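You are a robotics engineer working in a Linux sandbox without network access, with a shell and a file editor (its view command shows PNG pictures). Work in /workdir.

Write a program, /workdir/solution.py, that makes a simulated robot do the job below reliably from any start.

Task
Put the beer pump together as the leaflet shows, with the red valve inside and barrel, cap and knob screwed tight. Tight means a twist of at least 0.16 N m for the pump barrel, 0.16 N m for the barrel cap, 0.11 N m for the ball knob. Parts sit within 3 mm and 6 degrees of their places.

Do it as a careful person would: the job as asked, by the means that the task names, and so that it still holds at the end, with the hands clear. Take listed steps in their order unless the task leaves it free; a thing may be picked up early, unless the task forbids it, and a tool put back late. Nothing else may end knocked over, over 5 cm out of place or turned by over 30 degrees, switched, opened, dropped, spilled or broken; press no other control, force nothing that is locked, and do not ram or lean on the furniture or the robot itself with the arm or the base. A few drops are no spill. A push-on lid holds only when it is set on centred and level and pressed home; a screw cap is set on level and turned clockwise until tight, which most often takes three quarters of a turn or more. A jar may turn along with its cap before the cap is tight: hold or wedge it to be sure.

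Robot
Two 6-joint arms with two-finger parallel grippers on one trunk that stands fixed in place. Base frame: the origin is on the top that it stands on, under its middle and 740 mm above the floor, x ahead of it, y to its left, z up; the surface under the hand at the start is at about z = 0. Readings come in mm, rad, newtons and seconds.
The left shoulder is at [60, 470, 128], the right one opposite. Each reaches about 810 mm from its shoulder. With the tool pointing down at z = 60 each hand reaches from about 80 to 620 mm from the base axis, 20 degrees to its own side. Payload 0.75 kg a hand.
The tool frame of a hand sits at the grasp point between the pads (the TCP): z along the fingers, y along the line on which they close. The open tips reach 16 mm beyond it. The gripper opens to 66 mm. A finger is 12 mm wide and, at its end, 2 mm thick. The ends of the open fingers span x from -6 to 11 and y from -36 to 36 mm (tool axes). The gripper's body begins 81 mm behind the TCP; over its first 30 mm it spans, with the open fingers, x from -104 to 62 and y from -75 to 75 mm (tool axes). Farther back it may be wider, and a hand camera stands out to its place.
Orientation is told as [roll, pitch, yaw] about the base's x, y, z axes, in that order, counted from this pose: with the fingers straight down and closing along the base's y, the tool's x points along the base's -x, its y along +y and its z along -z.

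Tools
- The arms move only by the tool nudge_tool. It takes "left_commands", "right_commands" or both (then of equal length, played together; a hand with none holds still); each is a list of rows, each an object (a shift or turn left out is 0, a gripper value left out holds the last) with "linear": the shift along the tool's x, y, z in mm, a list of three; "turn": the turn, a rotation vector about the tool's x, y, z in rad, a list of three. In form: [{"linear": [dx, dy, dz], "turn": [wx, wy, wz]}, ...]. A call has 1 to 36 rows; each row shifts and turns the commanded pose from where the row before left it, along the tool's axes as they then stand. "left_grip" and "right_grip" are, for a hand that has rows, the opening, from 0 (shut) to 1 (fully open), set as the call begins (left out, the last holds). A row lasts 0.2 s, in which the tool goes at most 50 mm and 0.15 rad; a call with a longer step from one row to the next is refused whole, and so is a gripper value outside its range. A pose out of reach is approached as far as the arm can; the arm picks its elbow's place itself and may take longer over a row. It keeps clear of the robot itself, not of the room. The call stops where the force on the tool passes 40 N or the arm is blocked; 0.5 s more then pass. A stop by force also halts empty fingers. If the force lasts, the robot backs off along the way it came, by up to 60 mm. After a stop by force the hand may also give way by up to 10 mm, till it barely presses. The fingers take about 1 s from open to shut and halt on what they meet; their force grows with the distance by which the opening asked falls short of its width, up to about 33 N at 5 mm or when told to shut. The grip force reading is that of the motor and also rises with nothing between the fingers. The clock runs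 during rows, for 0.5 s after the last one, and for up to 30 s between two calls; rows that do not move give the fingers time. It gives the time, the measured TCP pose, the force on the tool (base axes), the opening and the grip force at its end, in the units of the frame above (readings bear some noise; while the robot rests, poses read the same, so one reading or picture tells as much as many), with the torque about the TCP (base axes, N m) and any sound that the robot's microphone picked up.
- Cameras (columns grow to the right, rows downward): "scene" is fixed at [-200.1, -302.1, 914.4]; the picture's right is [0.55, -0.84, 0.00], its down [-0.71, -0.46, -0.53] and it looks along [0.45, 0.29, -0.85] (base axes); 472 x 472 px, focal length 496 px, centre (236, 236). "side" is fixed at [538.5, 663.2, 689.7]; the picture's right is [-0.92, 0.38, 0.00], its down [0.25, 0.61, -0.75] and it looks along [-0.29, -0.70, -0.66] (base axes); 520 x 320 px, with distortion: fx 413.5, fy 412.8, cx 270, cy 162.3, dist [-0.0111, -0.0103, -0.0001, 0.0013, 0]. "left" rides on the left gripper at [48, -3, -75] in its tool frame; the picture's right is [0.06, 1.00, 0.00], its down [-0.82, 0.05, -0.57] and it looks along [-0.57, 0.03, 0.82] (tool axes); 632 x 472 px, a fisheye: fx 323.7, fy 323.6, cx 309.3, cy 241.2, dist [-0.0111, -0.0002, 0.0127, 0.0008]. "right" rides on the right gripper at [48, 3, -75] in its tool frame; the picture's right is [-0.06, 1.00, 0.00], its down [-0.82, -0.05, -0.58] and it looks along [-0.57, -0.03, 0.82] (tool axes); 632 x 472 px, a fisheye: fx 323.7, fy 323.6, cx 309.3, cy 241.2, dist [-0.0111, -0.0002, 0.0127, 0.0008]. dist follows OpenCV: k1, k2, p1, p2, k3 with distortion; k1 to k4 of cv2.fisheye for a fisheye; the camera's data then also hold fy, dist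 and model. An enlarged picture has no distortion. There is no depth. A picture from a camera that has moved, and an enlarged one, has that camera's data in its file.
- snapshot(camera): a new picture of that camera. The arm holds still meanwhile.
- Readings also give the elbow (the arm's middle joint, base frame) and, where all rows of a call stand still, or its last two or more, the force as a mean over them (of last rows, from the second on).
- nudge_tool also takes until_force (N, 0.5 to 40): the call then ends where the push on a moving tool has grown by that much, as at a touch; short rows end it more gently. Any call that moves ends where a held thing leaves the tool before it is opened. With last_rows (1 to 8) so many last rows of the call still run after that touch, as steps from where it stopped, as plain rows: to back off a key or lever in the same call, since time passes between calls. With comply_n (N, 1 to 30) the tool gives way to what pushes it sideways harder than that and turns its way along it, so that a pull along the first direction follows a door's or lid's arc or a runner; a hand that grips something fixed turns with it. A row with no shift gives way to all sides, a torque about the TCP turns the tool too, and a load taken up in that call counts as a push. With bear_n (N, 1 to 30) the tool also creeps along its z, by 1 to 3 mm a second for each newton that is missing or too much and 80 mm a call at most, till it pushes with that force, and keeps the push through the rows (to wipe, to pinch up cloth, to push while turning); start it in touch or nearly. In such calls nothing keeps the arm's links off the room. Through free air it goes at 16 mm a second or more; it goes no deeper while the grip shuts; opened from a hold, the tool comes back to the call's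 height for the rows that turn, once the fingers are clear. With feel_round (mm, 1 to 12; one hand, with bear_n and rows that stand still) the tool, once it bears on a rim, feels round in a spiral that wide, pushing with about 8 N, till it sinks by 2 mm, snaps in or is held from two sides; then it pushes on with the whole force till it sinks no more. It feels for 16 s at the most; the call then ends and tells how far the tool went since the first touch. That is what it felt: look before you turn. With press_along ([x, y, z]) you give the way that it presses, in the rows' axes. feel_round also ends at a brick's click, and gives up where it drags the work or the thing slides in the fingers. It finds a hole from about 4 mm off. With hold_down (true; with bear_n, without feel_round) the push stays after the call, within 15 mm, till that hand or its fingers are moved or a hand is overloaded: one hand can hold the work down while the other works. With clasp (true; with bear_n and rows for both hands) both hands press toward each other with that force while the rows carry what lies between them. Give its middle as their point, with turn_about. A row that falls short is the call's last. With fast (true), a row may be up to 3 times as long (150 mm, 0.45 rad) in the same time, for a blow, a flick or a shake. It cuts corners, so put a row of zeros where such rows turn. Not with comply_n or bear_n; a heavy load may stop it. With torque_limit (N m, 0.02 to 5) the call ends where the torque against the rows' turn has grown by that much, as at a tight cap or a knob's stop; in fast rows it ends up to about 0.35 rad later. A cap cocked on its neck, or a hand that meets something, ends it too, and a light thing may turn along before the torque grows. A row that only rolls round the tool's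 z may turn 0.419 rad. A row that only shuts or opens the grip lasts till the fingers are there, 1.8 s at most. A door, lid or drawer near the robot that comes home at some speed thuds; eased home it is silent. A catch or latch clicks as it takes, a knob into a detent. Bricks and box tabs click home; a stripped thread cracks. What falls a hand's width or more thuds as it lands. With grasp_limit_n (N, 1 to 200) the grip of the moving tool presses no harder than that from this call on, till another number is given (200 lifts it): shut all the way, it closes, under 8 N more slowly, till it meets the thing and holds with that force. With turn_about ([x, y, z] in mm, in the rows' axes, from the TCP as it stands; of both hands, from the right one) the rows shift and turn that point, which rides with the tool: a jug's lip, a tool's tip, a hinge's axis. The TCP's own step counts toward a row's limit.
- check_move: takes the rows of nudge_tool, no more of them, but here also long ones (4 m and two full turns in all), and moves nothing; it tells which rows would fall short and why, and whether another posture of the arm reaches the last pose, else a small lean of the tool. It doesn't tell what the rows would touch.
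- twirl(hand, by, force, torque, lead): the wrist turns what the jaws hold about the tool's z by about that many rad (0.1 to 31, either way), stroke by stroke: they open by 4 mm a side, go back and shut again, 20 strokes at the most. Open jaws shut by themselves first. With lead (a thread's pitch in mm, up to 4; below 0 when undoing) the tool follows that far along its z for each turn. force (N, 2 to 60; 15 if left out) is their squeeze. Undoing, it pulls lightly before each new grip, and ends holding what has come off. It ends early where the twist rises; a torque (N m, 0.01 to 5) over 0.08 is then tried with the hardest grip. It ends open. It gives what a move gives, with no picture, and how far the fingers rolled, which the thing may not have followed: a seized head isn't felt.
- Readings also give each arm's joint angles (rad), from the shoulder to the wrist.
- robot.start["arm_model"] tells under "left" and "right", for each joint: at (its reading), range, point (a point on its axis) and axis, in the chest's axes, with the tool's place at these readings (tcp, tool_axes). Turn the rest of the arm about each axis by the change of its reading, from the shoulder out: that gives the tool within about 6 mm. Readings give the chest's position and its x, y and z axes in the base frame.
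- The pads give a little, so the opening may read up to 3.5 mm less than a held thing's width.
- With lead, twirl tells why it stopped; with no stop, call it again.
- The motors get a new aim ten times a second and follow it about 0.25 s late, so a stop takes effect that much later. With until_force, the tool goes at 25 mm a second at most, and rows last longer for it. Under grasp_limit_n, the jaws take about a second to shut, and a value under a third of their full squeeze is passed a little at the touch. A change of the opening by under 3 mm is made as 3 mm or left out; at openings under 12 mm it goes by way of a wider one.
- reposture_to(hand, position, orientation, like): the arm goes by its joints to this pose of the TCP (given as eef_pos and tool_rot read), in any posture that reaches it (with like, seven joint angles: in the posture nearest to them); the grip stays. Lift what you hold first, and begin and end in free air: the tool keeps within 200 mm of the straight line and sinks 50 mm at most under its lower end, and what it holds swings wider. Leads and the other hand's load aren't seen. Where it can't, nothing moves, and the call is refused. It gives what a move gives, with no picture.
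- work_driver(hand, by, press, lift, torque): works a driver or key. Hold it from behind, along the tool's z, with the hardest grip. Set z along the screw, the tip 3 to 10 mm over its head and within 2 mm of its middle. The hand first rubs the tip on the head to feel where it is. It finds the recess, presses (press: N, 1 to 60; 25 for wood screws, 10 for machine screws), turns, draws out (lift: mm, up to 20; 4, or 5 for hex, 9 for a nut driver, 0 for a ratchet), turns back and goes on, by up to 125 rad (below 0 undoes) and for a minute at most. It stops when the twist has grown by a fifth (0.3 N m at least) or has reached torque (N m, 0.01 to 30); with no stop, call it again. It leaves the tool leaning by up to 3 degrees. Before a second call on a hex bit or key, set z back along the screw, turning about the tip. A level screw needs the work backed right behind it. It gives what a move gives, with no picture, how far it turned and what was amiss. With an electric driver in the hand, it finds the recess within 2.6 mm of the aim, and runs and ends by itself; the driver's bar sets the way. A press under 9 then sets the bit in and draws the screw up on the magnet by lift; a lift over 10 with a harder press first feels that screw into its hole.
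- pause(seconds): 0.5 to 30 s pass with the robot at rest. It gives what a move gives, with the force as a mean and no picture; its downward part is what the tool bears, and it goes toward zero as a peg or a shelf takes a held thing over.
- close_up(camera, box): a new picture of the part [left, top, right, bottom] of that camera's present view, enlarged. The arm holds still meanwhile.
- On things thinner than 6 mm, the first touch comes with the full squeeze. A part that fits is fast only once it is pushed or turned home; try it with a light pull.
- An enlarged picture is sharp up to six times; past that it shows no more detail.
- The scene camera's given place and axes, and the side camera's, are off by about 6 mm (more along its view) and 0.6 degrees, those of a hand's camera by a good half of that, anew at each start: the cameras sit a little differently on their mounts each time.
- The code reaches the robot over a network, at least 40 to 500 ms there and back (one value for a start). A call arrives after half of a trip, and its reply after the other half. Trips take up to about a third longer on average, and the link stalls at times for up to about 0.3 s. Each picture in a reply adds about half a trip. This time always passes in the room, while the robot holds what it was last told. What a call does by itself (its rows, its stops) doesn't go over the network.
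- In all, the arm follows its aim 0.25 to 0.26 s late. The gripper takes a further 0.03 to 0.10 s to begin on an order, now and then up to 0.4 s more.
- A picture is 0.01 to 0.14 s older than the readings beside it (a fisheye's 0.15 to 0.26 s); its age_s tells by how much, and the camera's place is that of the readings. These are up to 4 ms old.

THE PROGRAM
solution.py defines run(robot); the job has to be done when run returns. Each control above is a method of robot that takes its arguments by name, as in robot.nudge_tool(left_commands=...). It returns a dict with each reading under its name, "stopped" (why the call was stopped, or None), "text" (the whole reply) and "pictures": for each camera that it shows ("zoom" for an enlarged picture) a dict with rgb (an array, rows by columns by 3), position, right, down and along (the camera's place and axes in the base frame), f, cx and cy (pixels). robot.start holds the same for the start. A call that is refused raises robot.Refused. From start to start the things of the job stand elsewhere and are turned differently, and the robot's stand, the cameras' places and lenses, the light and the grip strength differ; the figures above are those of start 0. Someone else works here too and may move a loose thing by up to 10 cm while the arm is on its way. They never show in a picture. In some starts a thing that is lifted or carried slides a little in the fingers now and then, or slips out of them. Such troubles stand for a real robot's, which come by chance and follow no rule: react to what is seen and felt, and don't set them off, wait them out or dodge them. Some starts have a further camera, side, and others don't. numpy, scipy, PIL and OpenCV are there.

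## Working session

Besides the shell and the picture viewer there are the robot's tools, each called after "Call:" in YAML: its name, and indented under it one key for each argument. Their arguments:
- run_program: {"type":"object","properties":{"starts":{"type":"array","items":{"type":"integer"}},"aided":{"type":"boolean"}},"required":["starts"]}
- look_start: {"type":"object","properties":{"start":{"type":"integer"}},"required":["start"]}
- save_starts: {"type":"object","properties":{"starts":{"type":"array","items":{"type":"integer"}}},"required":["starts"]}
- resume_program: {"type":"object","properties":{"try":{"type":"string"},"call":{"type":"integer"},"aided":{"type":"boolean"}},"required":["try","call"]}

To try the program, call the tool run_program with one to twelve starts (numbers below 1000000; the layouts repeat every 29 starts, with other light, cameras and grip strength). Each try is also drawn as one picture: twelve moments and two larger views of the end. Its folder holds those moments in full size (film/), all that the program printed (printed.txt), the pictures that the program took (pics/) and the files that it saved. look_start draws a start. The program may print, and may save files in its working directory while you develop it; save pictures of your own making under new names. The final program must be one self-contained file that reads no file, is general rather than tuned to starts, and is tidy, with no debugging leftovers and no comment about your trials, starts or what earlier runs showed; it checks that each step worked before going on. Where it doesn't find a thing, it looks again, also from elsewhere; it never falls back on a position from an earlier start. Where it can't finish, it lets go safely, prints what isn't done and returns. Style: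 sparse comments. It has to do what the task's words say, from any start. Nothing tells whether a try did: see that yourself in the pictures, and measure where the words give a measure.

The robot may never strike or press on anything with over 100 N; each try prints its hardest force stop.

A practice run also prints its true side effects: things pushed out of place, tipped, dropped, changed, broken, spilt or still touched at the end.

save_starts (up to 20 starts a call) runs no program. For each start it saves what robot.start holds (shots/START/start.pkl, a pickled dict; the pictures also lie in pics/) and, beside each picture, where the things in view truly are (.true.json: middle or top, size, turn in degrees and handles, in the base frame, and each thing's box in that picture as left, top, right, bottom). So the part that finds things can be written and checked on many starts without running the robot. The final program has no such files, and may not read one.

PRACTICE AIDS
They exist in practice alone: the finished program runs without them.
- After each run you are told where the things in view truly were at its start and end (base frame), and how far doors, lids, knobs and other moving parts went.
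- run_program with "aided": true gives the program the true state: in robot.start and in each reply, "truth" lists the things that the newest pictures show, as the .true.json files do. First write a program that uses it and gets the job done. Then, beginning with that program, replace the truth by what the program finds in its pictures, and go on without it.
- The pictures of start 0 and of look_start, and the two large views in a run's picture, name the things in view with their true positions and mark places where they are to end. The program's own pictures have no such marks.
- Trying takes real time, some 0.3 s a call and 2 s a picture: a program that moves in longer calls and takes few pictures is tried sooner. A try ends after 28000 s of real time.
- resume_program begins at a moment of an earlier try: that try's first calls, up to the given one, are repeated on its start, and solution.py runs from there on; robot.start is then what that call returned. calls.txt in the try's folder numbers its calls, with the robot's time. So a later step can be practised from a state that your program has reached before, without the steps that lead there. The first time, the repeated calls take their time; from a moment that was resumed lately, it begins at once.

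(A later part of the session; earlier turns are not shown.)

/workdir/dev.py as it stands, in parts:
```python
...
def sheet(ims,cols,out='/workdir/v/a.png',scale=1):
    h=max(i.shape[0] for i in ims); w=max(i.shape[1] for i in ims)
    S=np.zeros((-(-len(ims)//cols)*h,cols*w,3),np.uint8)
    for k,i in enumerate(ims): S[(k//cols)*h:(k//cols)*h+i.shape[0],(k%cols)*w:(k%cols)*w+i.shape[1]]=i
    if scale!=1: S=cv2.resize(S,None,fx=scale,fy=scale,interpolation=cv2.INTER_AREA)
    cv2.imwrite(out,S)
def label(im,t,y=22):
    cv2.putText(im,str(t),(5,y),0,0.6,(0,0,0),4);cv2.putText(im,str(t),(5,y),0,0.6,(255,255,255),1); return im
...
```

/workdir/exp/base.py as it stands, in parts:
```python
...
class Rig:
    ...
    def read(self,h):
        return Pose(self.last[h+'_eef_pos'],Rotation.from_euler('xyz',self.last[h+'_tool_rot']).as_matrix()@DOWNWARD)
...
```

```bash
cd /workdir; for s in 1 2 3 4 5 6 7 8 10 11 12 18; do d=runs/032_start$s; echo "== $s $(stat -c %y $d/solution.py | cut -c12-19) $(stat -c %y $d/trace.txt | cut -c12-19)"; awk '/^[0-9]+ close/{p=$NF} />> line up/{printf "%s:%s/%s ", p,$4,$5} />> == ck/{printf "[%s] ", $4}' $d/trace.txt; echo; done
```

```text
== 1 13:35:27 14:34:50
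[stand] [valve] 38:0.96/0.75 [barrel] 43:0.95/0.36 [barrel_on] [plunger] 46:0.69/0.57 [cap] 51:0.44/0.74 [cap] 58:0.36/0.71 [cap] 65:0.45/0.77 [cap] 72:0.46/0.73 [cap_on] [knob] 78:0.65/0.87 [knob_on] 
== 2 13:35:05 14:14:24
[stand] [valve] 42:0.99/0.57 [barrel] 47:0.84/0.41 [barrel_on] [plunger] 50:0.47/0.55 [cap] 55:0.41/0.49 [cap] 62:0.46/0.64 63:0.55/0.42 64:0.55/0.43 65:0.48/0.48 66:0.53/0.40 
== 3 13:35:49 14:27:03
[stand] [valve] 48:0.98/0.62 [barrel] 53:0.99/0.37 [barrel_on] [plunger] 56:0.75/0.51 [cap] 61:0.57/0.38 [cap_on] [knob] 67:0.51/0.61 [knob_on] 
== 4 13:35:06 14:32:50
[stand] [valve] 48:0.95/0.64 [barrel] 53:1.00/0.37 [barrel_on] [plunger] 56:0.76/0.54 [cap] 61:0.51/0.51 [cap_on] [knob] 67:0.58/0.76 [knob_on] 
== 5 13:35:49 14:26:53
[stand] [stand] 
== 6 13:35:27 14:07:20

== 7 13:35:28 14:25:19
[stand] [valve] 49:0.96/0.77 [barrel] 54:0.83/0.32 [barrel_on] [barrel] [barrel_on] [plunger] 65:0.69/0.55 [cap] 68:0.50/0.37 [cap_on] [knob] 73:0.34/0.76 [knob] 80:0.36/0.79 [knob] 87:0.35/0.82 
== 8 13:35:25 14:28:38
[stand] [valve] 41:0.94/0.79 [barrel] 46:0.82/0.41 [barrel_on] [plunger] 49:0.54/0.57 [cap] 54:0.52/0.40 [cap_on] [knob] 60:0.63/0.90 [knob_on] 
== 10 13:35:47 14:33:36
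[stand] [valve] 39:0.89/0.63 [barrel] 44:0.75/0.28 [barrel_on] [plunger] 49:0.74/0.47 [cap] 52:0.45/0.38 [cap_on] [knob] 59:0.34/0.70 [knob] 66:0.44/0.72 [knob] 73:0.43/0.72 [knob] 80:0.45/0.76 [knob_on] 
== 11 13:35:49 14:25:39
[stand] [valve] 42:0.99/0.86 [barrel] 47:1.00/0.36 [barrel_on] [plunger] 50:0.21/0.58 [plunger] 57:0.62/0.53 [cap] 60:0.51/0.53 [cap_on] [knob] 65:0.69/0.79 [knob_on] 
== 12 13:35:05 14:35:56
[stand] [valve] 42:0.96/0.88 43:0.97/0.88 44:0.99/0.87 [barrel] 49:0.92/0.38 [barrel_on] [plunger] 52:0.88/0.50 [cap] 57:0.62/0.40 58:0.48/0.29 [cap_on] [cap] [cap_on] [knob] 69:0.69/0.75 [knob_on] 
== 18 13:35:05 14:41:06
[stand] [valve] 45:0.99/0.61 [barrel] 50:1.00/0.37 [barrel_on] [plunger] 53:0.53/0.51 [cap] 58:0.43/0.38 [cap] 65:0.47/0.38 [cap_on] [knob] 70:0.72/0.65 [knob_on] 
```

```bash
cd /workdir && cat > ovs.py <<'E'
exec(open('/workdir/dev.py').read())
# usage: ovs.py run "start:pic,start:pic" [scale]
ims=[]
for it in sys.argv[2].split(','):
    s,p=it.split(':'); im=cv2.imread(f'/workdir/runs/{sys.argv[1]}_start{s}/ov{int(p):03d}.jpg'); 
    if im is not None: ims.append(label(im,'s'+s,48))
sc=float(sys.argv[3]) if len(sys.argv)>3 else .7
sheet(ims,min(len(ims),int(1900/(632*sc))),scale=sc)
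E
python ovs.py 032 "1:51,1:58,2:55,2:63,7:73,10:59,11:50,18:58" 0.75
```

```text
(no output)
```

View /workdir/v/a.png

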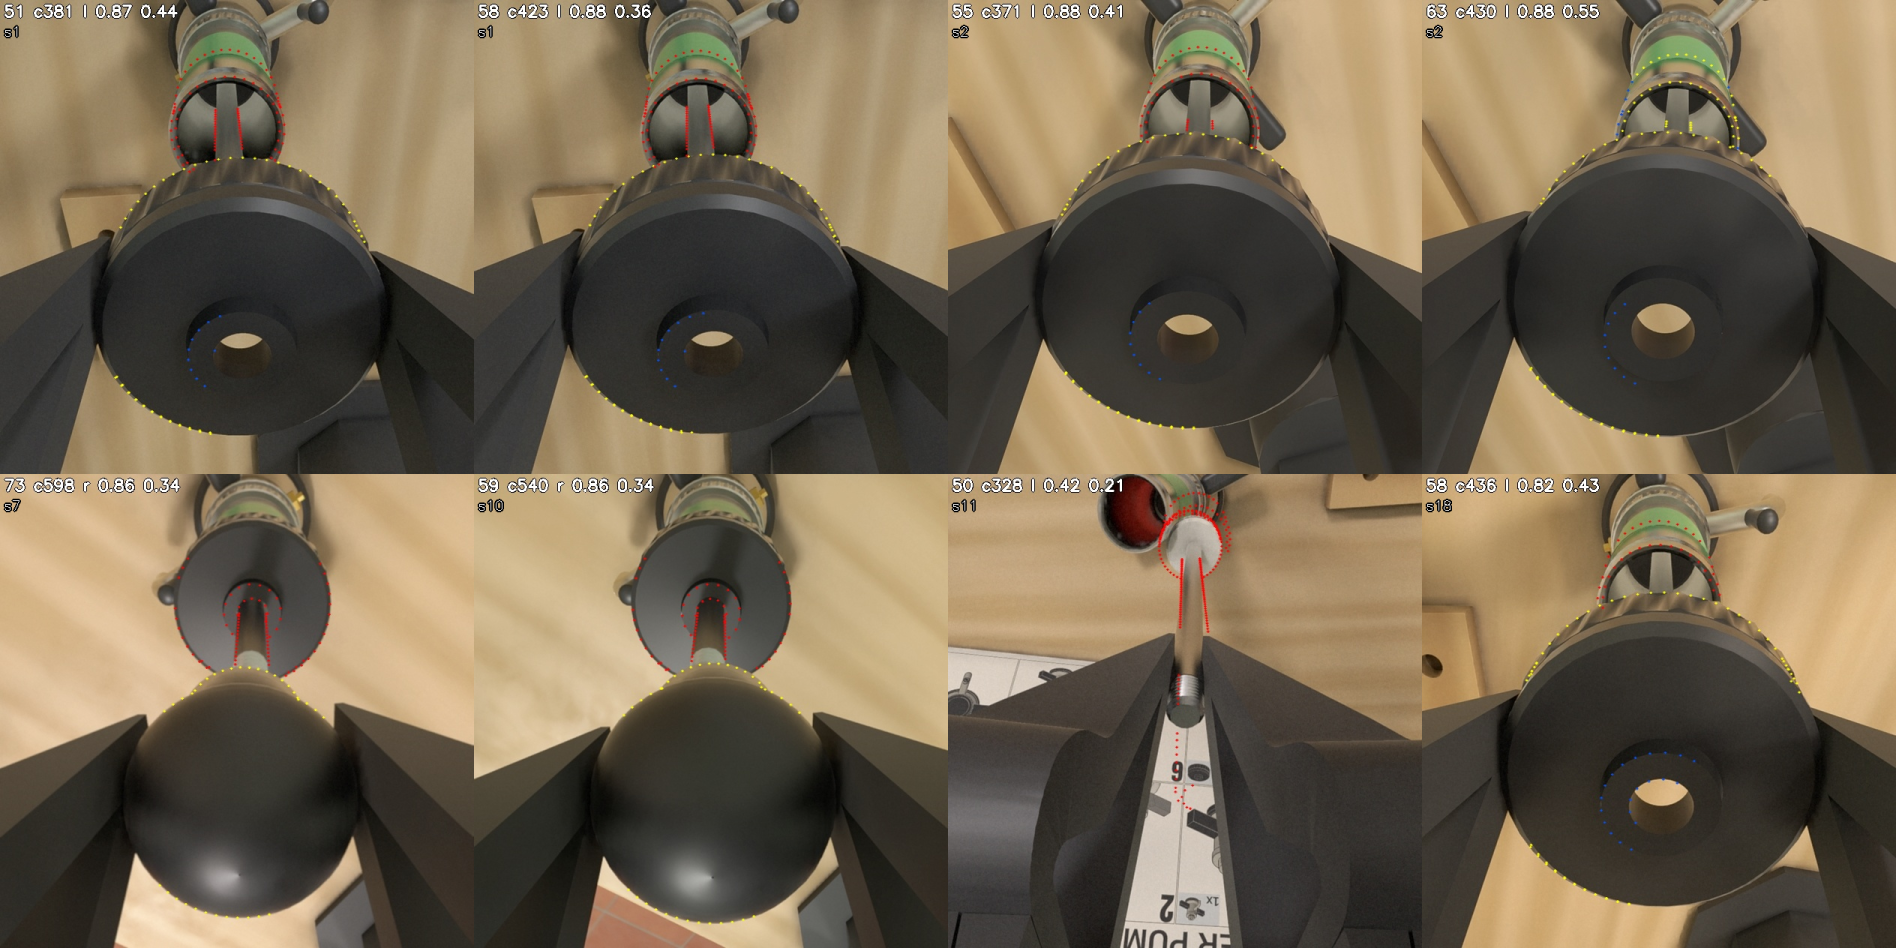

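```bash
cd /workdir && echo S2; awk '/== ck cap/{n++} n>=2' runs/032_start2/trace.txt | grep ">>\|STOP" | cut -c1-170 | head -50; echo S11; awk '/== ck plunger/{n++} n==1' runs/032_start11/trace.txt | cut -c1-170 | head -32; echo S4; sed -n '/^100 /,/^125 /p' runs/032_start4/trace.txt | cut -c1-200
```

```text
S2
   >> == ck cap call 396 pics 60 cpu 250
   >> inspect barrel cap 0.78 1.00 [ 0.63 -0.5   1.5 ]
   >> close left barrel cap width 45.5 [0.31 0.04 0.46]
   >> held barrel cap ['0.86', '0.86', '0.81', '0.13', '0.83'] [-1.06 -0.1  -0.99] [0.01 0.   0.  ]
   >> line up 0.46 0.64 [-0.72 -1.49  0.01]
   >>   lower 73 73.0 [-0.48  0.31]
   >>   lower 15 13.6 [ 0.37 -0.93]
   >>   lower 2 10.9 [ 1.17 -0.49]
   >> held barrel cap ['0.86', '0.86', '0.86', '0.23', '0.88'] [ 0.19  0.24 -1.92] [0.02 0.   0.  ]
   >> line up 0.55 0.42 [-0.09  0.29  0.05]
   >>   lower 73 74.8 [1.53 0.11]
   >>   lower 15 14.4 [2.1  0.25]
   >>   lower 2 10.7 [1.77 0.25]
   >> held barrel cap ['0.77', '0.77', '0.77', '0.73', '0.82'] [-1.77  0.29  0.31] [-0.03 -0.   -0.  ]
   >> line up 0.55 0.43 [0.27 0.07 0.01]
   >>   lower 73 73.9 [-0.84 -0.21]
460 nudge until_force=14.0 left=16 t=973.5 | l p [ 70.1 179.1 270.5] z [ 0.1 -2.4] F [-0.5  1.8  0.6] tw -0.00 q6 2.73 w 45.5 STOP stopped in row 8 (left hand): the force
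   >>   lower 15 65.6 [-1.5   0.59]
   >> held barrel cap ['0.73', '0.77', '0.75', '0.18', '0.78'] [ 0.87  0.19 -0.85] [ 0.01 -0.    0.  ]
   >> line up 0.48 0.48 [-0.07 -0.21  0.06]
   >>   lower 73 73.6 [ 1.55 -0.35]
471 nudge until_force=14.0 left=16 t=989.1 | l p [ 68.4 180.7 269.7] z [-0.3 -2.8] F [-0.7  2.3 -2.7] tw -0.02 q6 2.73 w 45.5 STOP stopped in row 8 (left hand): the force
   >>   lower 15 65.6 [-0.1   0.17]
   >> held barrel cap ['0.79', '0.78', '0.76', '0.74', '0.80'] [ 0.32  0.2  -0.47] [-0.02 -0.   -0.  ]
   >> line up 0.53 0.40 [0.05 0.07 0.07]
   >>   lower 73 74.6 [-0.15 -0.15]
486 nudge until_force=14.0 left=16 t=1008.9 | l p [ 68.7 178.3 272.2] z [ 0.2 -2.6] F [ 0.4  2.7 -0.3] tw 0.02 q6 2.74 w 45.5 STOP stopped in row 7 (left hand): the force
   >>   lower 15 68.5 [-1.31  0.21]
   >> Trouble: the barrel cap doesn't go on.
   >> Trouble: there is no room to set the barrel cap down.
   >> Trouble: there is no room to set the barrel cap down.
   >> END calls 488 pics 66 cpu 261
   >> CUT
   >> rss 182
S11
   >> == ck plunger call 309 pics 48 cpu 195
310 nudge right=17 right_grip=1.0 t=634.8 | r p [ 148.4 -350.2  304.5] z [11.  13.4] F [ 1.2 -0.2  3.2] tw 0.03 q6 0.11 w 65.7
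311 nudge left=12 left_grip=0.455 t=637.8 | l p [329.7 289.4 206. ] z [ 0.  -0.3] F [ 0.3 -0.9  1.6] tw -0.09 q6 0.71 w 30.0
312 pause seconds=0.7 t=639.1 | l p [329.8 289.7 205.4] z [ 0.  -0.3] F [ 0.2 -0.6  1.4] tw -0.06 q6 0.71 w 30.0
313 close camera=left box=[252, 69, 358, 228] t=None pic 49
   >> inspect pump plunger 0.83 1.00 [ 0.68  0.75 -0.1 ]
314 nudge left=3 t=640.6 | l p [331.2 290.1 176.9] z [-0.   0.2] F [-0.5  0.4  1.4] tw -0.03 q6 0.72 w 30.0
315 nudge left=5 t=642.2 | l p [330.3 288.3 136.6] z [0.1 0.1] F [-0.2  0.7  1.3] tw 0.00 q6 0.73 w 30.0
316 pause seconds=0.7 t=643.4 | l p [330.  288.1 136.2] z [0.1 0.1] F [0.5 0.1 1.6] tw 0.01 q6 0.73 w 30.0
317 nudge left=1 t=644.2 | l p [329.  288.3 132.2] z [-0.3 -0.2] F [-0.5  0.1  2.2] tw 0.08 q6 0.72 w 30.0
318 pause seconds=0.7 t=645.4 | l p [329.1 288.7 131.4] z [-0.3 -0.2] F [ 0.1 -0.8  1.8] tw 0.03 q6 0.72 w 30.0
319 nudge left=1 t=646.2 | l p [329.2 289.7 132.4] z [-0.2 -0. ] F [ 0.   0.2 -2.3] tw -0.02 q6 0.71 w 30.0
320 pause seconds=0.7 t=647.4 | l p [329.  289.8 132.8] z [-0.2 -0. ] F [ 0.7  0.1 -2.5] tw -0.06 q6 0.71 w 30.0
321 nudge left=1 t=648.3 | l p [330.5 289.6 132.8] z [0.4 0. ] F [-3.6  2.  -1.2] tw 0.04 q6 0.73 w 30.0
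322 pause seconds=0.7 t=649.5 | l p [330.5 289.2 132.7] z [ 0.1 -0.1] F [-3.2  1.9 -0.9] tw 0.03 q6 0.72 w 30.0
323 nudge left=1 left_grip=0.0 t=650.7 | l p [330.3 289.6 132.1] z [-0.1  0. ] F [-2.8  1.8 -0.3] tw 0.03 q6 0.72 w 6.8
324 pause seconds=0.7 t=651.9 | l p [330.5 289.5 132.3] z [0.1 0. ] F [-2.5  1.8 -0.1] tw -0.03 q6 0.72 w 6.8
   >> close left pump plunger width 6.8 [-0.67  0.08  0.73]
325 nudge left=4 t=653.3 | l p [329.5 289.9 155.7] z [-0.3  0.1] F [-1.3  0.3 -3.5] tw -0.01 q6 0.72 w 6.8
326 nudge left=13 t=656.6 | l p [272.  142.2 352.9] z [-0.1  0.4] F [-1.8  6.4 -6.1] tw -0.06 q6 0.82 w 7.0
327 pause seconds=0.7 t=657.8 | l p [272.1 141.9 352.9] z [-0.1  0.4] F [-2.6  6.  -5.7] tw -0.07 q6 0.82 w 7.0
328 close camera=left box=[233, 69, 379, 411] t=None pic 50
   >> held pump plunger ['0.30', '0.34', '0.35', '0.42', '0.30'] [ 2.07 -0.1  13.24] [-0.01  0.01  0.  ]
   >> line up 0.21 0.58 [-1.15  6.15 -0.01]
   >> Trouble: the pump isn't where it stood.
329 nudge left=18 t=663.2 | l p [141.1 171.7 168.2] z [ 0.4 -2.6] F [ 1.1 -2.7 18.5] tw -0.04 q6 -0.07 w 7.0
330 pause seconds=0.7 t=664.5 | l p [141.1 171.7 168.1] z [ 0.5 -2.7] F [ 1.1 -1.6 19.8] tw -0.05 q6 -0.07 w 6.8
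331 close camera=left box=[200, 78, 409, 437] t=None pic 51
   >> held pump plunger ['0.41', '0.51', '0.57', '0.60', '0.39'] [ 6.66  0.28 15.3 ] [-0.06 -0.    0.  ]
332 nudge left=3 t=666.6 | l p [140.7 175.4 165.8] z [ 1.5 -6.7] F [ 0.6 -2.8 23.8] tw -0.01 q6 -0.05 w 7.2
333 pause seconds=0.7 t=667.9 | l p [140.4 175.7 165.1] z [ 1.4 -6.7] F [-0.2 -3.7 23.5] tw -0.04 q6 -0.06 w 7.0
334 nudge left=1 t=668.6 | l p [139.4 180.1 154.4] z [ 0.8 -4.6] F [ 0.3 -1.3 23.5] tw 0.03 q6 -0.06 w 7.8
S4
100 nudge left=1 t=384.9 | l p [307.6 -51.5  69.1] z [11.4  0. ] F [ 1.5 -4.   0. ] tw 0.05 q6 1.29 w 65.9
101 pause seconds=0.7 t=386.5 | l p [307.5 -51.6  69.4] z [11.4 -0.1] F [ 1.4 -3.8 -0.5] tw 0.05 q6 1.29 w 65.9
102 nudge left=1 t=387.6 | l p [307.2 -50.4  67.8] z [11.4  0.2] F [ 3.5 -9.  -0.1] tw 0.02 q6 1.29 w 65.9
103 pause seconds=0.7 t=389.1 | l p [307.1 -50.3  67.8] z [11.4  0.2] F [ 3.8 -9.3  0.2] tw 0.05 q6 1.29 w 65.9
104 nudge left=1 t=390.2 | l p [307.3 -50.9  70.2] z [11.4 -0. ] F [-0.2  0.9 -2.6] tw 0.07 q6 1.28 w 65.9
105 pause seconds=0.7 t=391.7 | l p [307.3 -51.2  70.7] z [11.4 -0. ] F [-0.3  0.7 -2. ] tw 0.06 q6 1.28 w 65.9
106 nudge left=1 left_grip=0.0 t=393.7 | l p [308.  -51.2  74.7] z [11.4 -0.2] F [ 0.   0.  -0.5] tw 0.05 q6 1.28 w 47.5
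107 pause seconds=0.7 t=395.3 | l p [308.  -51.2  74.7] z [11.4 -0.2] F [ 0.9 -1.3 -0.1] tw 0.05 q6 1.28 w 47.5
   >> close left pump body width 47.5 [-1.41 -0.51 -4.52]
108 nudge left=4 t=397.1 | l p [306.8 -50.1  98.1] z [10.9  0.2] F [-2.7  8.7 -8.4] tw 0.04 q6 1.26 w 47.5
109 nudge left=10 t=399.0 | l p [247.8  -3.6  74.6] z [9.5 6.2] F [-4.7  9.1 -1.5] tw 0.00 q6 1.36 w 47.8 STOP stopped in row 5 (left hand): the force on the tool passed its limit at 40 N (the reading
110 nudge left=6 t=401.1 | l p [172.4 119.3  90.4] z [11.1  0.8] F [ 0.6 -5.3 -6. ] tw -0.03 q6 1.53 w 47.5
111 pause seconds=0.7 t=402.6 | l p [172.3 119.8  90.4] z [11.1  0.8] F [ 1.5 -4.4 -7.4] tw -0.04 q6 1.53 w 47.5
112 close camera=left box=[121, 0, 509, 327] t=None pic 38
   >> held pump body ['0.45', '0.46', '0.40', '0.36', '0.44'] [-4.96 -0.47  3.25] [ 0.03 -0.   -0.01]
113 nudge left=3 t=405.9 | l p [168.5 120.5  81.2] z [10.  -0.5] F [ 0.5 -1.  -5.1] tw 0.03 q6 1.53 w 47.5
114 pause seconds=0.7 t=407.5 | l p [168.4 121.   80.7] z [10.  -0.4] F [-0.1 -1.8 -4.9] tw 0.04 q6 1.53 w 47.5
115 nudge left=1 t=408.5 | l p [167.1 122.3  78.2] z [9.7 0.5] F [-1.9  5.1 -7.3] tw 0.04 q6 1.53 w 47.5
116 pause seconds=0.7 t=410.1 | l p [166.7 121.9  78.3] z [9.7 0.5] F [-0.5  3.2 -6.2] tw 0.01 q6 1.53 w 47.5
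117 nudge left=2 t=411.3 | l p [166.8 119.6  76.1] z [ 9.7 -0.5] F [ 1.  -2.1 -5.6] tw -0.07 q6 1.53 w 47.5
118 pause seconds=0.7 t=412.9 | l p [166.7 119.9  75.8] z [ 9.6 -0.4] F [ 0.7 -2.  -5.3] tw -0.04 q6 1.53 w 47.5
   >> place pump body [-0.08 -1.11 -1.2 ]
119 nudge left=1 left_grip=1.0 t=414.2 | l p [166.5 120.1  75.8] z [ 9.7 -0.3] F [ 0.9 -0.9 -2. ] tw -0.04 q6 1.53 w 65.6
120 pause seconds=0.7 t=415.8 | l p [166.5 120.   76. ] z [ 9.8 -0.4] F [ 0.3 -0.6 -1.4] tw -0.02 q6 1.53 w 65.6
121 nudge left=5 t=417.7 | l p [157.  120.4 125.2] z [ 9.9 -0.4] F [ 0.3  0.3 -2.9] tw 0.05 q6 1.53 w 65.6
122 nudge left=2 left_grip=1.0 t=419.7 | l p [128.9 125.  137.1] z [12.6 -1. ] F [ 1.6 -4.5  0. ] tw -0.02 q6 1.57 w 65.6
123 pause seconds=0.7 t=421.3 | l p [129.5 126.3 137.8] z [12.9 -1.1] F [ 0.8 -4.4  0.3] tw -0.03 q6 1.58 w 65.6
124 close camera=left box=[178, 19, 439, 253] t=None pic 39
125 nudge left=18 left_grip=1.0 t=426.8 | l p [ 58.  263.4 141. ] z [ 15.9 -37.5] F [0.  0.3 2. ] tw -0.02 q6 1.26 w 65.6
```

```bash
cd /workdir && echo S5; awk '/== ck stand/{n++} n>=1' runs/032_start5/trace.txt | grep -v pause| cut -c1-170 | head -48; echo S6; grep ">>" runs/032_start6/trace.txt | cut -c1-150 | head -50
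```

```text
S5
   >> == ck stand call 94 pics 41 cpu 206
   >> stand left [230. 140.   0.] 0.3925164927996153 0
95 nudge right=8 right_grip=1.0 t=384.1 | r p [ 149.9 -352.1  301.1] z [10.6 13.3] F [ 2.2 -0.4  2.8] tw 0.07 q6 0.03 w 65.9
96 nudge left=15 left_grip=1.0 t=388.0 | l p [257.4  -1.9 117.8] z [-0.3 -0.4] F [ 0.4 -0.4  1.8] tw -0.05 q6 1.18 w 65.9
98 close camera=left box=[146, 0, 459, 259] t=None pic 42
   >> inspect pump body 0.93 1.00 [ 0.07 -0.16  0.43]
99 nudge left=2 t=391.6 | l p [259.2  -2.7  98.6] z [ 0.1 -0.4] F [-0.1 -0.9  1.3] tw -0.01 q6 1.19 w 65.9
100 nudge left=4 t=393.2 | l p [258.4  -3.1  73.5] z [0.2 0.1] F [ 0.2 -0.5  1.4] tw 0.07 q6 1.19 w 65.9
102 nudge left=1 t=395.8 | l p [256.5  -2.8  69.6] z [-0.2  0. ] F [ 1.8 -4.9  0.3] tw -0.09 q6 1.19 w 65.9
104 nudge left=1 t=398.3 | l p [256.3  -2.   69.3] z [-0.2  0.1] F [-1.1  3.1 -2.3] tw 0.02 q6 1.19 w 65.9
106 nudge left=1 t=400.8 | l p [257.9  -3.9  72.6] z [ 0.1 -0.2] F [-2.1  4.3 -0.2] tw -0.02 q6 1.19 w 65.9
108 nudge left=1 t=403.3 | l p [257.1  -2.7  68.2] z [-0.  -0.1] F [ 0.9 -1.7  1.7] tw 0.08 q6 1.18 w 65.9
110 nudge left=1 t=405.9 | l p [257.5  -2.4  70.8] z [-0.1  0.1] F [-2.4  4.1 -0.3] tw -0.04 q6 1.19 w 65.9
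112 nudge left=1 left_grip=0.0 t=409.3 | l p [258.   -2.4  71.2] z [-0.1  0.1] F [-1.1  2.6 -0.2] tw 0.02 q6 1.19 w 47.5
   >> close left pump body width 47.5 [-0.57  0.13 -1.25]
114 nudge left=4 t=412.4 | l p [256.6   1.   81.9] z [-0.8  1.7] F [-0.1  1.  -9. ] tw 0.04 q6 1.20 w 47.5
115 nudge left=8 t=414.9 | l p [233.2 139.2  96. ] z [-0.2  0. ] F [ 0.  -0.4 -3.8] tw -0.05 q6 1.51 w 47.5
117 close camera=left box=[102, 0, 502, 353] t=None pic 43
   >> held pump body ['0.95', '0.95', '0.96', '0.97', '0.95'] [-0.82  0.13 -1.34] [ 0.   -0.01  0.  ]
118 nudge left=4 t=419.7 | l p [220.1 131.8  81.5] z [-0.5 -1.6] F [-4.2 -2.7  6.4] tw 0.16 q6 1.51 w 47.7
120 nudge left=1 t=422.3 | l p [225.5 134.9  78.3] z [-0.1 -1.2] F [-5.  -3.4 10.8] tw 0.08 q6 1.51 w 47.7
122 nudge left=1 t=424.8 | l p [226.4 134.8  77.9] z [ 0.2 -1.6] F [-5.6 -5.8 14.1] tw 0.13 q6 1.51 w 47.7
124 nudge left=1 t=427.4 | l p [226.9 135.4  77.6] z [ 0.2 -1.5] F [-5.5 -5.4 14.6] tw 0.06 q6 1.51 w 47.7
126 nudge left=1 t=429.9 | l p [227.4 135.8  77.3] z [ 0.1 -1.4] F [-6.4 -6.6 16.5] tw 0.15 q6 1.51 w 47.7
128 nudge left=1 t=432.4 | l p [229.2 137.8  74.5] z [-0.1 -0.7] F [-6.3 -6.1 15.1] tw 0.06 q6 1.51 w 47.5
130 nudge left=3 t=435.3 | l p [231.8 139.1  71.8] z [ 0.4 -0.5] F [-4.7 -7.4 18. ] tw -0.01 q6 1.52 w 47.4
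   >> place pump body [ 2.9  -0.17  0.71]
132 nudge left=1 left_grip=1.0 t=438.2 | l p [232.6 141.6  69.5] z [ 0.5 -0.2] F [-4.5 -6.3 16.1] tw 0.07 q6 1.52 w 64.5
134 nudge left=5 t=441.6 | l p [240.9 155.6 101.6] z [-0.5  3.1] F [ 0.5 -0.3 -3.7] tw 0.01 q6 1.52 w 65.9
135 nudge left=3 left_grip=1.0 t=443.7 | l p [238.8 154.9 126.1] z [-5.2 -0.2] F [-0.1  0.1 -2.9] tw -0.08 q6 1.55 w 65.9
137 close camera=left box=[131, 0, 428, 225] t=None pic 44
138 snaps camera=left t=None pic 45
139 nudge left=19 left_grip=1.0 t=455.3 | l p [ 65.9 216.7 134.9] z [ 32.7 -24.2] F [-1.2 -0.2  2.5] tw 0.01 q6 2.15 w 65.9
140 nudge left=1 left_grip=1.0 t=456.3 | l p [ 65.3 213.6 137. ] z [ 33.8 -25. ] F [ 1.7  2.3 -1.3] tw -0.05 q6 2.18 w 65.9
142 close camera=left box=[251, 84, 421, 234] t=None pic 46
143 snaps camera=left t=None pic 47
144 nudge left=31 left_grip=1.0 t=469.7 | l p [293.3 311.5 139.2] z [ -6.6 -40.3] F [0.2 0.5 2. ] tw 0.02 q6 -1.86 w 65.9
146 close camera=left box=[181, 76, 316, 226] t=None pic 48
147 snaps camera=left t=None pic 49
148 close camera=left box=[190, 84, 362, 235] t=None pic 50
   >> spot pump body True 0.35 0.91 [249.74 125.28  -0.2 ] [ 0. -0.  1.]
149 nudge left=22 left_grip=1.0 t=485.0 | l p [332.1 108.5 200.3] z [-18.    7.1] F [ 0.  -0.5  1.5] tw 0.02 q6 -2.60 w 65.9
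151 close camera=left box=[238, 84, 399, 241] t=None pic 51
152 snaps camera=left t=None pic 52
153 nudge left=4 left_grip=1.0 t=493.0 | l p [324.9 110.5 142.4] z [-29.6   5.5] F [ 0.7 -0.6  1.8] tw 0.05 q6 -2.76 w 65.9
155 close camera=left box=[216, 67, 401, 250] t=None pic 53
156 snaps camera=left t=None pic 54
157 nudge left=19 left_grip=1.0 t=503.2 | l p [263.  304.6 145.9] z [  5.7 -38.8] F [ 3.  -0.7 -0.8] tw -0.09 q6 -1.85 w 65.9
S6
   >> spot pump body True 0.88 1.00 [324.71  80.95 -11.87] [-0.02 -0.09  1.  ]
   >> spot pump body True 0.94 1.00 [331.96  80.96  -8.04] [-0.04 -0.09  1.  ]
   >> cal left [2. 1. 1. 2. 2.] [323.13  46.57   0.  ]
   >> spot pump body True 0.87 0.96 [292.77  48.58  -6.85] [ 0.08 -0.04  1.  ]
   >> spot pump body True 0.24 1.00 [455.79 274.68   8.18] [-0.03 -0.04  1.  ]
   >> spot pump body True 0.20 1.00 [232.32  96.19  -5.64] [-0.   -0.09  1.  ]
   >> spot pump body True 0.29 1.00 [305.06 196.75 -17.63] [0.   0.01 1.  ]
   >> spot pump body True 0.35 0.51 [470.    25.03 -10.35] [ 0.08 -0.03  1.  ]
   >> Trouble: the right camera doesn't make out the pump body.
   >> cal left [  4.   1.   2.   2.   2. 834.   3.   5.   3.   2.   3.] [336.23  52.97   0.  ]
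   >> spot pump body True 0.28 1.00 [451.16 163.18   1.5 ] [ 0.02 -0.16  0.99]
   >> spot pump body True 0.28 0.66 [450.61 -11.01 -21.25] [0.01 0.08 1.  ]
   >> Trouble: the right arm doesn't get there.
   >> cal left [  3.   2.   2.   2.   2. 835.   2.   7.   2.   3.   3.   3.   2.   6.   2.   3.] [335.25  52.87   0.  ]
   >> Trouble: the right arm doesn't get there.
   >> cal left [  3.   2.   2.   1.   2. 834.   2.   5.   3.   3.   3.   4.   2.   7.   2.   3.   1.   2.   4.   4.   4.] [335.18  52.62   0.  ]
   >> spot pump body True 0.34 1.00 [418.19  23.96 -15.24] [0.07 0.08 0.99]
   >> spot pump body True 0.53 0.89 [443.63  71.38  12.78] [ 0.16 -0.14  0.98]
   >> spot pump body True 0.34 1.00 [435.63  92.34  -3.28] [ 0.03 -0.1   0.99]
   >> Trouble: the right camera doesn't make out the pump body.
   >> END calls 230 pics 103 cpu 385
   >> CUT
   >> rss 177
```

```bash
cd /workdir && for s in 1 3 4 8 10 11 12 18; do echo S$s; awk '/== ck knob_on/{f=1} f' runs/032_start$s/trace.txt | grep ">>" | cut -c1-120 | sed 's/   >> *//' | tr '\n' ';' | sed 's/stroke //g; s/twist //g; s/False//g; s/rise //g' ; echo; done; awk '/== ck knob_on/{f=1} f' runs/032_start8/trace.txt | tail -32 | cut -c1-150
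```

```text
S1
== ck knob_on call 672 pics 78 cpu 245;5.5 7.2 0.06  [0.38 0.51];11.1 5.5 0.12  [ 1.97 -0.79];16.7 1.5 0.06  [0.87 0.52];22.3 0.1 0.05  [ 0.78 -0.27];27.9 -0.9 0.11  [0.58 0.14];33.4 -1.8 0.09  [ 1.18 -1.46];39.0 -2.3 0.09  [ 1.69 -1.85];44.6 -2.8 0.07  [ 0.48 -0.06];50.2 -3.7 0.10  [0.68 0.35];tighten [0.14 0.11 0.2  0.18 0.19 0.14 0.12 0.17 0.17 0.18];measure ball knob 1.00 0.19 [ 0.2  -0.05 -0.42] [ 0. -0.];measure ball knob 0.82 0.94 [-0.53 -1.47  0.34] [ 0.01 -0.01];The ball knob is in place.;END calls 842 pics 80 cpu 250;rss 181;
S3
== ck knob_on call 585 pics 67 cpu 266;5.4 7.6 0.12  [-0.85 -0.54];11.0 4.9 0.05  [-0.17 -1.15];16.6 3.3 0.04  [0.25 0.35];22.1 2.0 0.09  [-0.46 -0.76];27.7 1.3 0.10  [-0.55 -0.55];33.3 -0.3 0.08  [0.16 0.75];38.9 -1.8 0.10  [ 0.74 -1.66];39.3 -1.0 -0.11 True [3.6  0.14];tighten [0.14 0.17 0.19 0.15 0.15 0.15 0.21 0.22 0.15 0.16];measure ball knob 0.88 0.52 [-0.07 -1.12 -0.65] [ 0. -0.];The ball knob is in place.;END calls 725 pics 68 cpu 269;rss 184;
S4
== ck knob_on call 571 pics 67 cpu 251;5.4 8.0 0.09  [-0.34 -0.31];11.0 4.4 0.08  [ 0.74 -1.41];16.6 1.1 0.04  [ 0.74 -1.72];22.2 -0.8 0.06  [-0.45 -0.02];27.8 -3.9 0.10  [ 0.15 -0.54];33.3 -6.8 0.07  [-0.44 -0.14];38.9 -9.7 0.09  [-0.35 -0.75];41.4 -10.8 -0.09 True [ 1.19 -3.12];tighten [0.16 0.18 0.17 0.2  0.17 0.2  0.15 0.23 0.19 0.19];measure ball knob 0.99 0.80 [ 1.75 -2.43  1.51] [-0.01 -0.01];The ball knob is in place.;END calls 715 pics 68 cpu 256;rss 185;
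S8
== ck knob_on call 534 pics 60 cpu 244;5.4 8.0 0.05  [0.3  1.89];11.0 6.6 0.06  [ 1.81 -0.55];16.6 5.1 0.08  [1.52 0.35];22.2 3.5 0.11  [1.33 0.35];27.8 1.9 0.09  [ 1.02 -0.96];33.3 0.8 0.09  [ 0.12 -0.57];38.9 -0.5 0.11  [ 0.43 -0.76];41.2 -0.2 -0.09 True [ 0.63 -0.78];tighten [0.14 0.2  0.14 0.14 0.23 0.17 0.16 0.14 0.2  0.14];measure ball knob 1.00 0.38 [ 0.7  -0.37  0.85] [ 0.01 -0.  ];measure ball knob 0.96 1.00 [-0.07 -1.08  0.68] [-0.01 -0.01];The ball knob is in place.;END calls 674 pics 62 cpu 247;rss 181;
S10
== ck knob_on call 682 pics 80 cpu 284;5.5 6.3 0.06  [-1.55 -0.38];11.1 4.0 0.05  [0.24 1.72];16.6 1.8 0.09  [0.81 2.63];22.2 0.2 0.02  [-0.01  1.24];27.8 -1.1 0.06  [-1.35  0.47];33.3 -2.9 0.08  [-1.87  0.28];38.9 -3.1 0.07  [-3.05  2.77];39.0 -2.6 -0.05 True [-3.13  2.15];tighten [0.17 0.15 0.18 0.16 0.2  0.2  0.2  0.18 0.14 0.16];measure ball knob 0.94 1.00 [-2.82  3.17  1.32] [-0.02  0.01];The ball knob is in place.;END calls 836 pics 81 cpu 287;rss 183;
S11
== ck knob_on call 582 pics 65 cpu 231;5.5 6.4 0.10  [-1.16 -0.61];11.0 5.2 0.09  [-0.41 -1.63];16.6 4.7 0.07  [-1.59 -0.72];22.2 2.7 0.10  [-1.88 -0.83];27.7 1.6 0.08  [-0.9  -1.21];33.3 -0.1 0.08  [-1.48 -1.4 ];38.9 -1.4 0.16  [-3.91 -2.89];39.0 1.5 -0.13 True [-1.99 -3.13];tighten [0.12 0.2  0.21 0.19 0.19 0.17 0.19 0.19 0.23 0.19];measure ball knob 0.84 0.86 [ 0.84 -5.35  0.29] [-0.02 -0.01];The ball knob is in place.;END calls 728 pics 66 cpu 234;rss 181;
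S12
== ck knob_on call 643 pics 69 cpu 234;5.6 5.9 0.07  [-0.55  0.34];11.2 4.4 0.10  [ 0.7  -0.73];16.8 2.4 0.08  [ 0.64 -0.21];22.3 0.3 0.07  [0.62 0.  ];27.9 -1.6 0.06  [0.69 0.33];33.5 -2.9 0.06  [0.35 0.43];39.0 -4.4 0.04  [-0.06 -0.26];39.2 -3.9 -0.12 True [ 0.44 -0.36];tighten [0.12 0.18 0.16 0.17 0.18 0.1  0.21 0.15 0.15 0.14];measure ball knob 1.00 0.29 [ 0.67 -0.21  0.25] [ 0. -0.];measure ball knob 0.96 1.00 [-0.91 -0.29  1.24] [-0.01 -0.01];The ball knob is in place.;END calls 816 pics 71 cpu 238;rss 182;
S18
== ck knob_on call 676 pics 70 cpu 279;5.5 7.5 0.06  [0.15 1.09];11.1 6.6 0.08  [ 1.84 -0.6 ];16.7 5.0 0.07  [0.74 0.41];22.3 3.2 0.09  [0.13 0.81];27.8 1.6 0.11  [0.63 0.71];33.4 -0.3 0.09  [0.82 0.61];39.0 -1.7 0.12  [ 0.92 -0.38];39.1 -2.3 -0.14 True [-0.21  1.1 ];tighten [0.11 0.15 0.14 0.13 0.18 0.17 0.18 0.17 0.16 0.16];measure ball knob 0.96 1.00 [ 0.49 -1.34  1.16] [ 0.01 -0.01];The ball knob is in place.;END calls 824 pics 71 cpu 283;rss 189;
649 nudge left=1 t=1448.1 | l p [110.  139.9 287.6] z [ 0.3 -0.1] F [-0.7  1.8 10.2] tw 0.20 q6 0.50 w 31.5
650 nudge left=1 t=1449.1 | l p [110.  139.8 287.6] z [ 0.3 -0.1] F [ 0.  -1.3 10.9] tw 0.14 q6 0.48 w 31.5
651 nudge left=1 t=1450.1 | l p [110.  139.9 287.6] z [ 0.3 -0.1] F [-0.5  1.2  9.4] tw 0.14 q6 0.45 w 31.5
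652 nudge left=1 t=1451.1 | l p [110.1 139.9 287.6] z [ 0.4 -0.1] F [ 0.6  1.  10.7] tw 0.23 q6 0.43 w 31.5
653 nudge left=1 t=1452.1 | l p [110.1 139.9 287.6] z [ 0.3 -0.1] F [-0.3 -1.1 11.4] tw 0.17 q6 0.40 w 31.5
654 nudge left=1 t=1453.1 | l p [110.1 139.9 287.5] z [ 0.3 -0.1] F [-0.3  1.1  8.8] tw 0.16 q6 0.38 w 31.5
655 nudge left=1 t=1454.1 | l p [110.1 139.9 287.5] z [ 0.3 -0.1] F [-0.2 -0.3 12. ] tw 0.14 q6 0.35 w 31.5
656 nudge left=1 t=1455.1 | l p [110.1 139.8 287.5] z [ 0.4 -0.1] F [-0.7  1.   9.7] tw 0.20 q6 0.32 w 31.5
657 nudge left=1 t=1456.0 | l p [110.2 139.8 287.5] z [ 0.3 -0. ] F [-0.2  0.4 10.2] tw 0.14 q6 0.30 w 31.5
   >>   tighten [0.14 0.2  0.14 0.14 0.23 0.17 0.16 0.14 0.2  0.14]
658 pause seconds=0.7 t=1457.5 | l p [110.2 139.8 287.5] z [0.3 0. ] F [-0.2 -0.5 11.4] tw 0.12 q6 0.30 w 31.5
659 nudge left=3 t=1458.9 | l p [110.3 139.8 287.6] z [ 0.3 -0. ] F [0.7 0.2 3.2] tw -0.09 q6 0.30 w 31.5
660 nudge left=1 left_grip=0.864 t=1460.3 | l p [110.  139.9 287.6] z [ 0.1 -0. ] F [ 0.  -1.1  1.1] tw -0.08 q6 0.30 w 57.5
661 pause seconds=0.7 t=1461.8 | l p [110.  139.9 287.5] z [ 0.1 -0. ] F [-0.2 -0.8  0.7] tw -0.04 q6 0.30 w 57.5
662 nudge left=5 t=1463.5 | l p [110.3 140.  330.4] z [0.2 0.1] F [-0.5  4.9 -4. ] tw -0.01 q6 0.31 w 57.5
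663 nudge right=1 right_grip=0.455 t=1464.9 | r p [108.6 141.2 233.5] z [-34.7  45.4] F [-0.1  0.4 -0.2] tw -0.04 q6 1.19 w 29.8
664 pause seconds=0.7 t=1466.4 | r p [108.7 141.2 233.6] z [-34.7  45.4] F [-0.2  0.1 -0.1] tw -0.01 q6 1.20 w 29.8
665 nudge right=5 t=1468.2 | r p [137.5 106.6 231. ] z [-34.7  45.4] F [ 2.6  6.1 -1. ] tw -0.09 q6 1.16 w 29.8
666 nudge left=9 left_grip=1.0 t=1470.9 | l p [146.4 350.6 303.5] z [ 11.2 -13.1] F [ 0.4 -0.3  2. ] tw -0.02 q6 0.11 w 66.0
667 nudge left=1 left_grip=1.0 t=1471.8 | l p [150.5 350.1 299.4] z [ 10.4 -13. ] F [ 0.2 -0.2  2.8] tw 0.04 q6 0.07 w 66.0
668 nudge right=25 t=1478.3 | r p [123.7  25.4 350.6] z [-10.5  37.4] F [ 0.7  0.1 -1.4] tw -0.06 q6 0.04 w 29.8
669 pause seconds=0.7 t=1479.8 | r p [123.5  25.2 352.2] z [-10.5  37.5] F [-0.1 -0.4 -2.2] tw -0.06 q6 0.03 w 29.8
670 close camera=right box=[275, 122, 369, 224] t=None pic 61
   >> measure ball knob 1.00 0.38 [ 0.7  -0.37  0.85] [ 0.01 -0.  ]
671 nudge right=9 t=1483.2 | r p [ 84.5  98.6 338.7] z [27.3 28.8] F [-1.6  5.8  4. ] tw 0.02 q6 1.04 w 29.8
672 pause seconds=0.7 t=1484.7 | r p [ 84.8  98.7 338.3] z [27.3 28.8] F [-0.8  6.   3.6] tw 0.03 q6 1.05 w 29.8
673 close camera=right box=[267, 56, 400, 201] t=None pic 62
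   >> measure ball knob 0.96 1.00 [-0.07 -1.08  0.68] [-0.01 -0.01]
   >> The ball knob is in place.
674 nudge right=17 right_grip=1.0 t=1489.6 | r p [ 152.4 -351.6  298.6] z [10.7 13.1] F [-0.2  0.6  2.9] tw -0.08 q6 0.03 w 65.8
   >> END calls 674 pics 62 cpu 247
   >> rss 181
```

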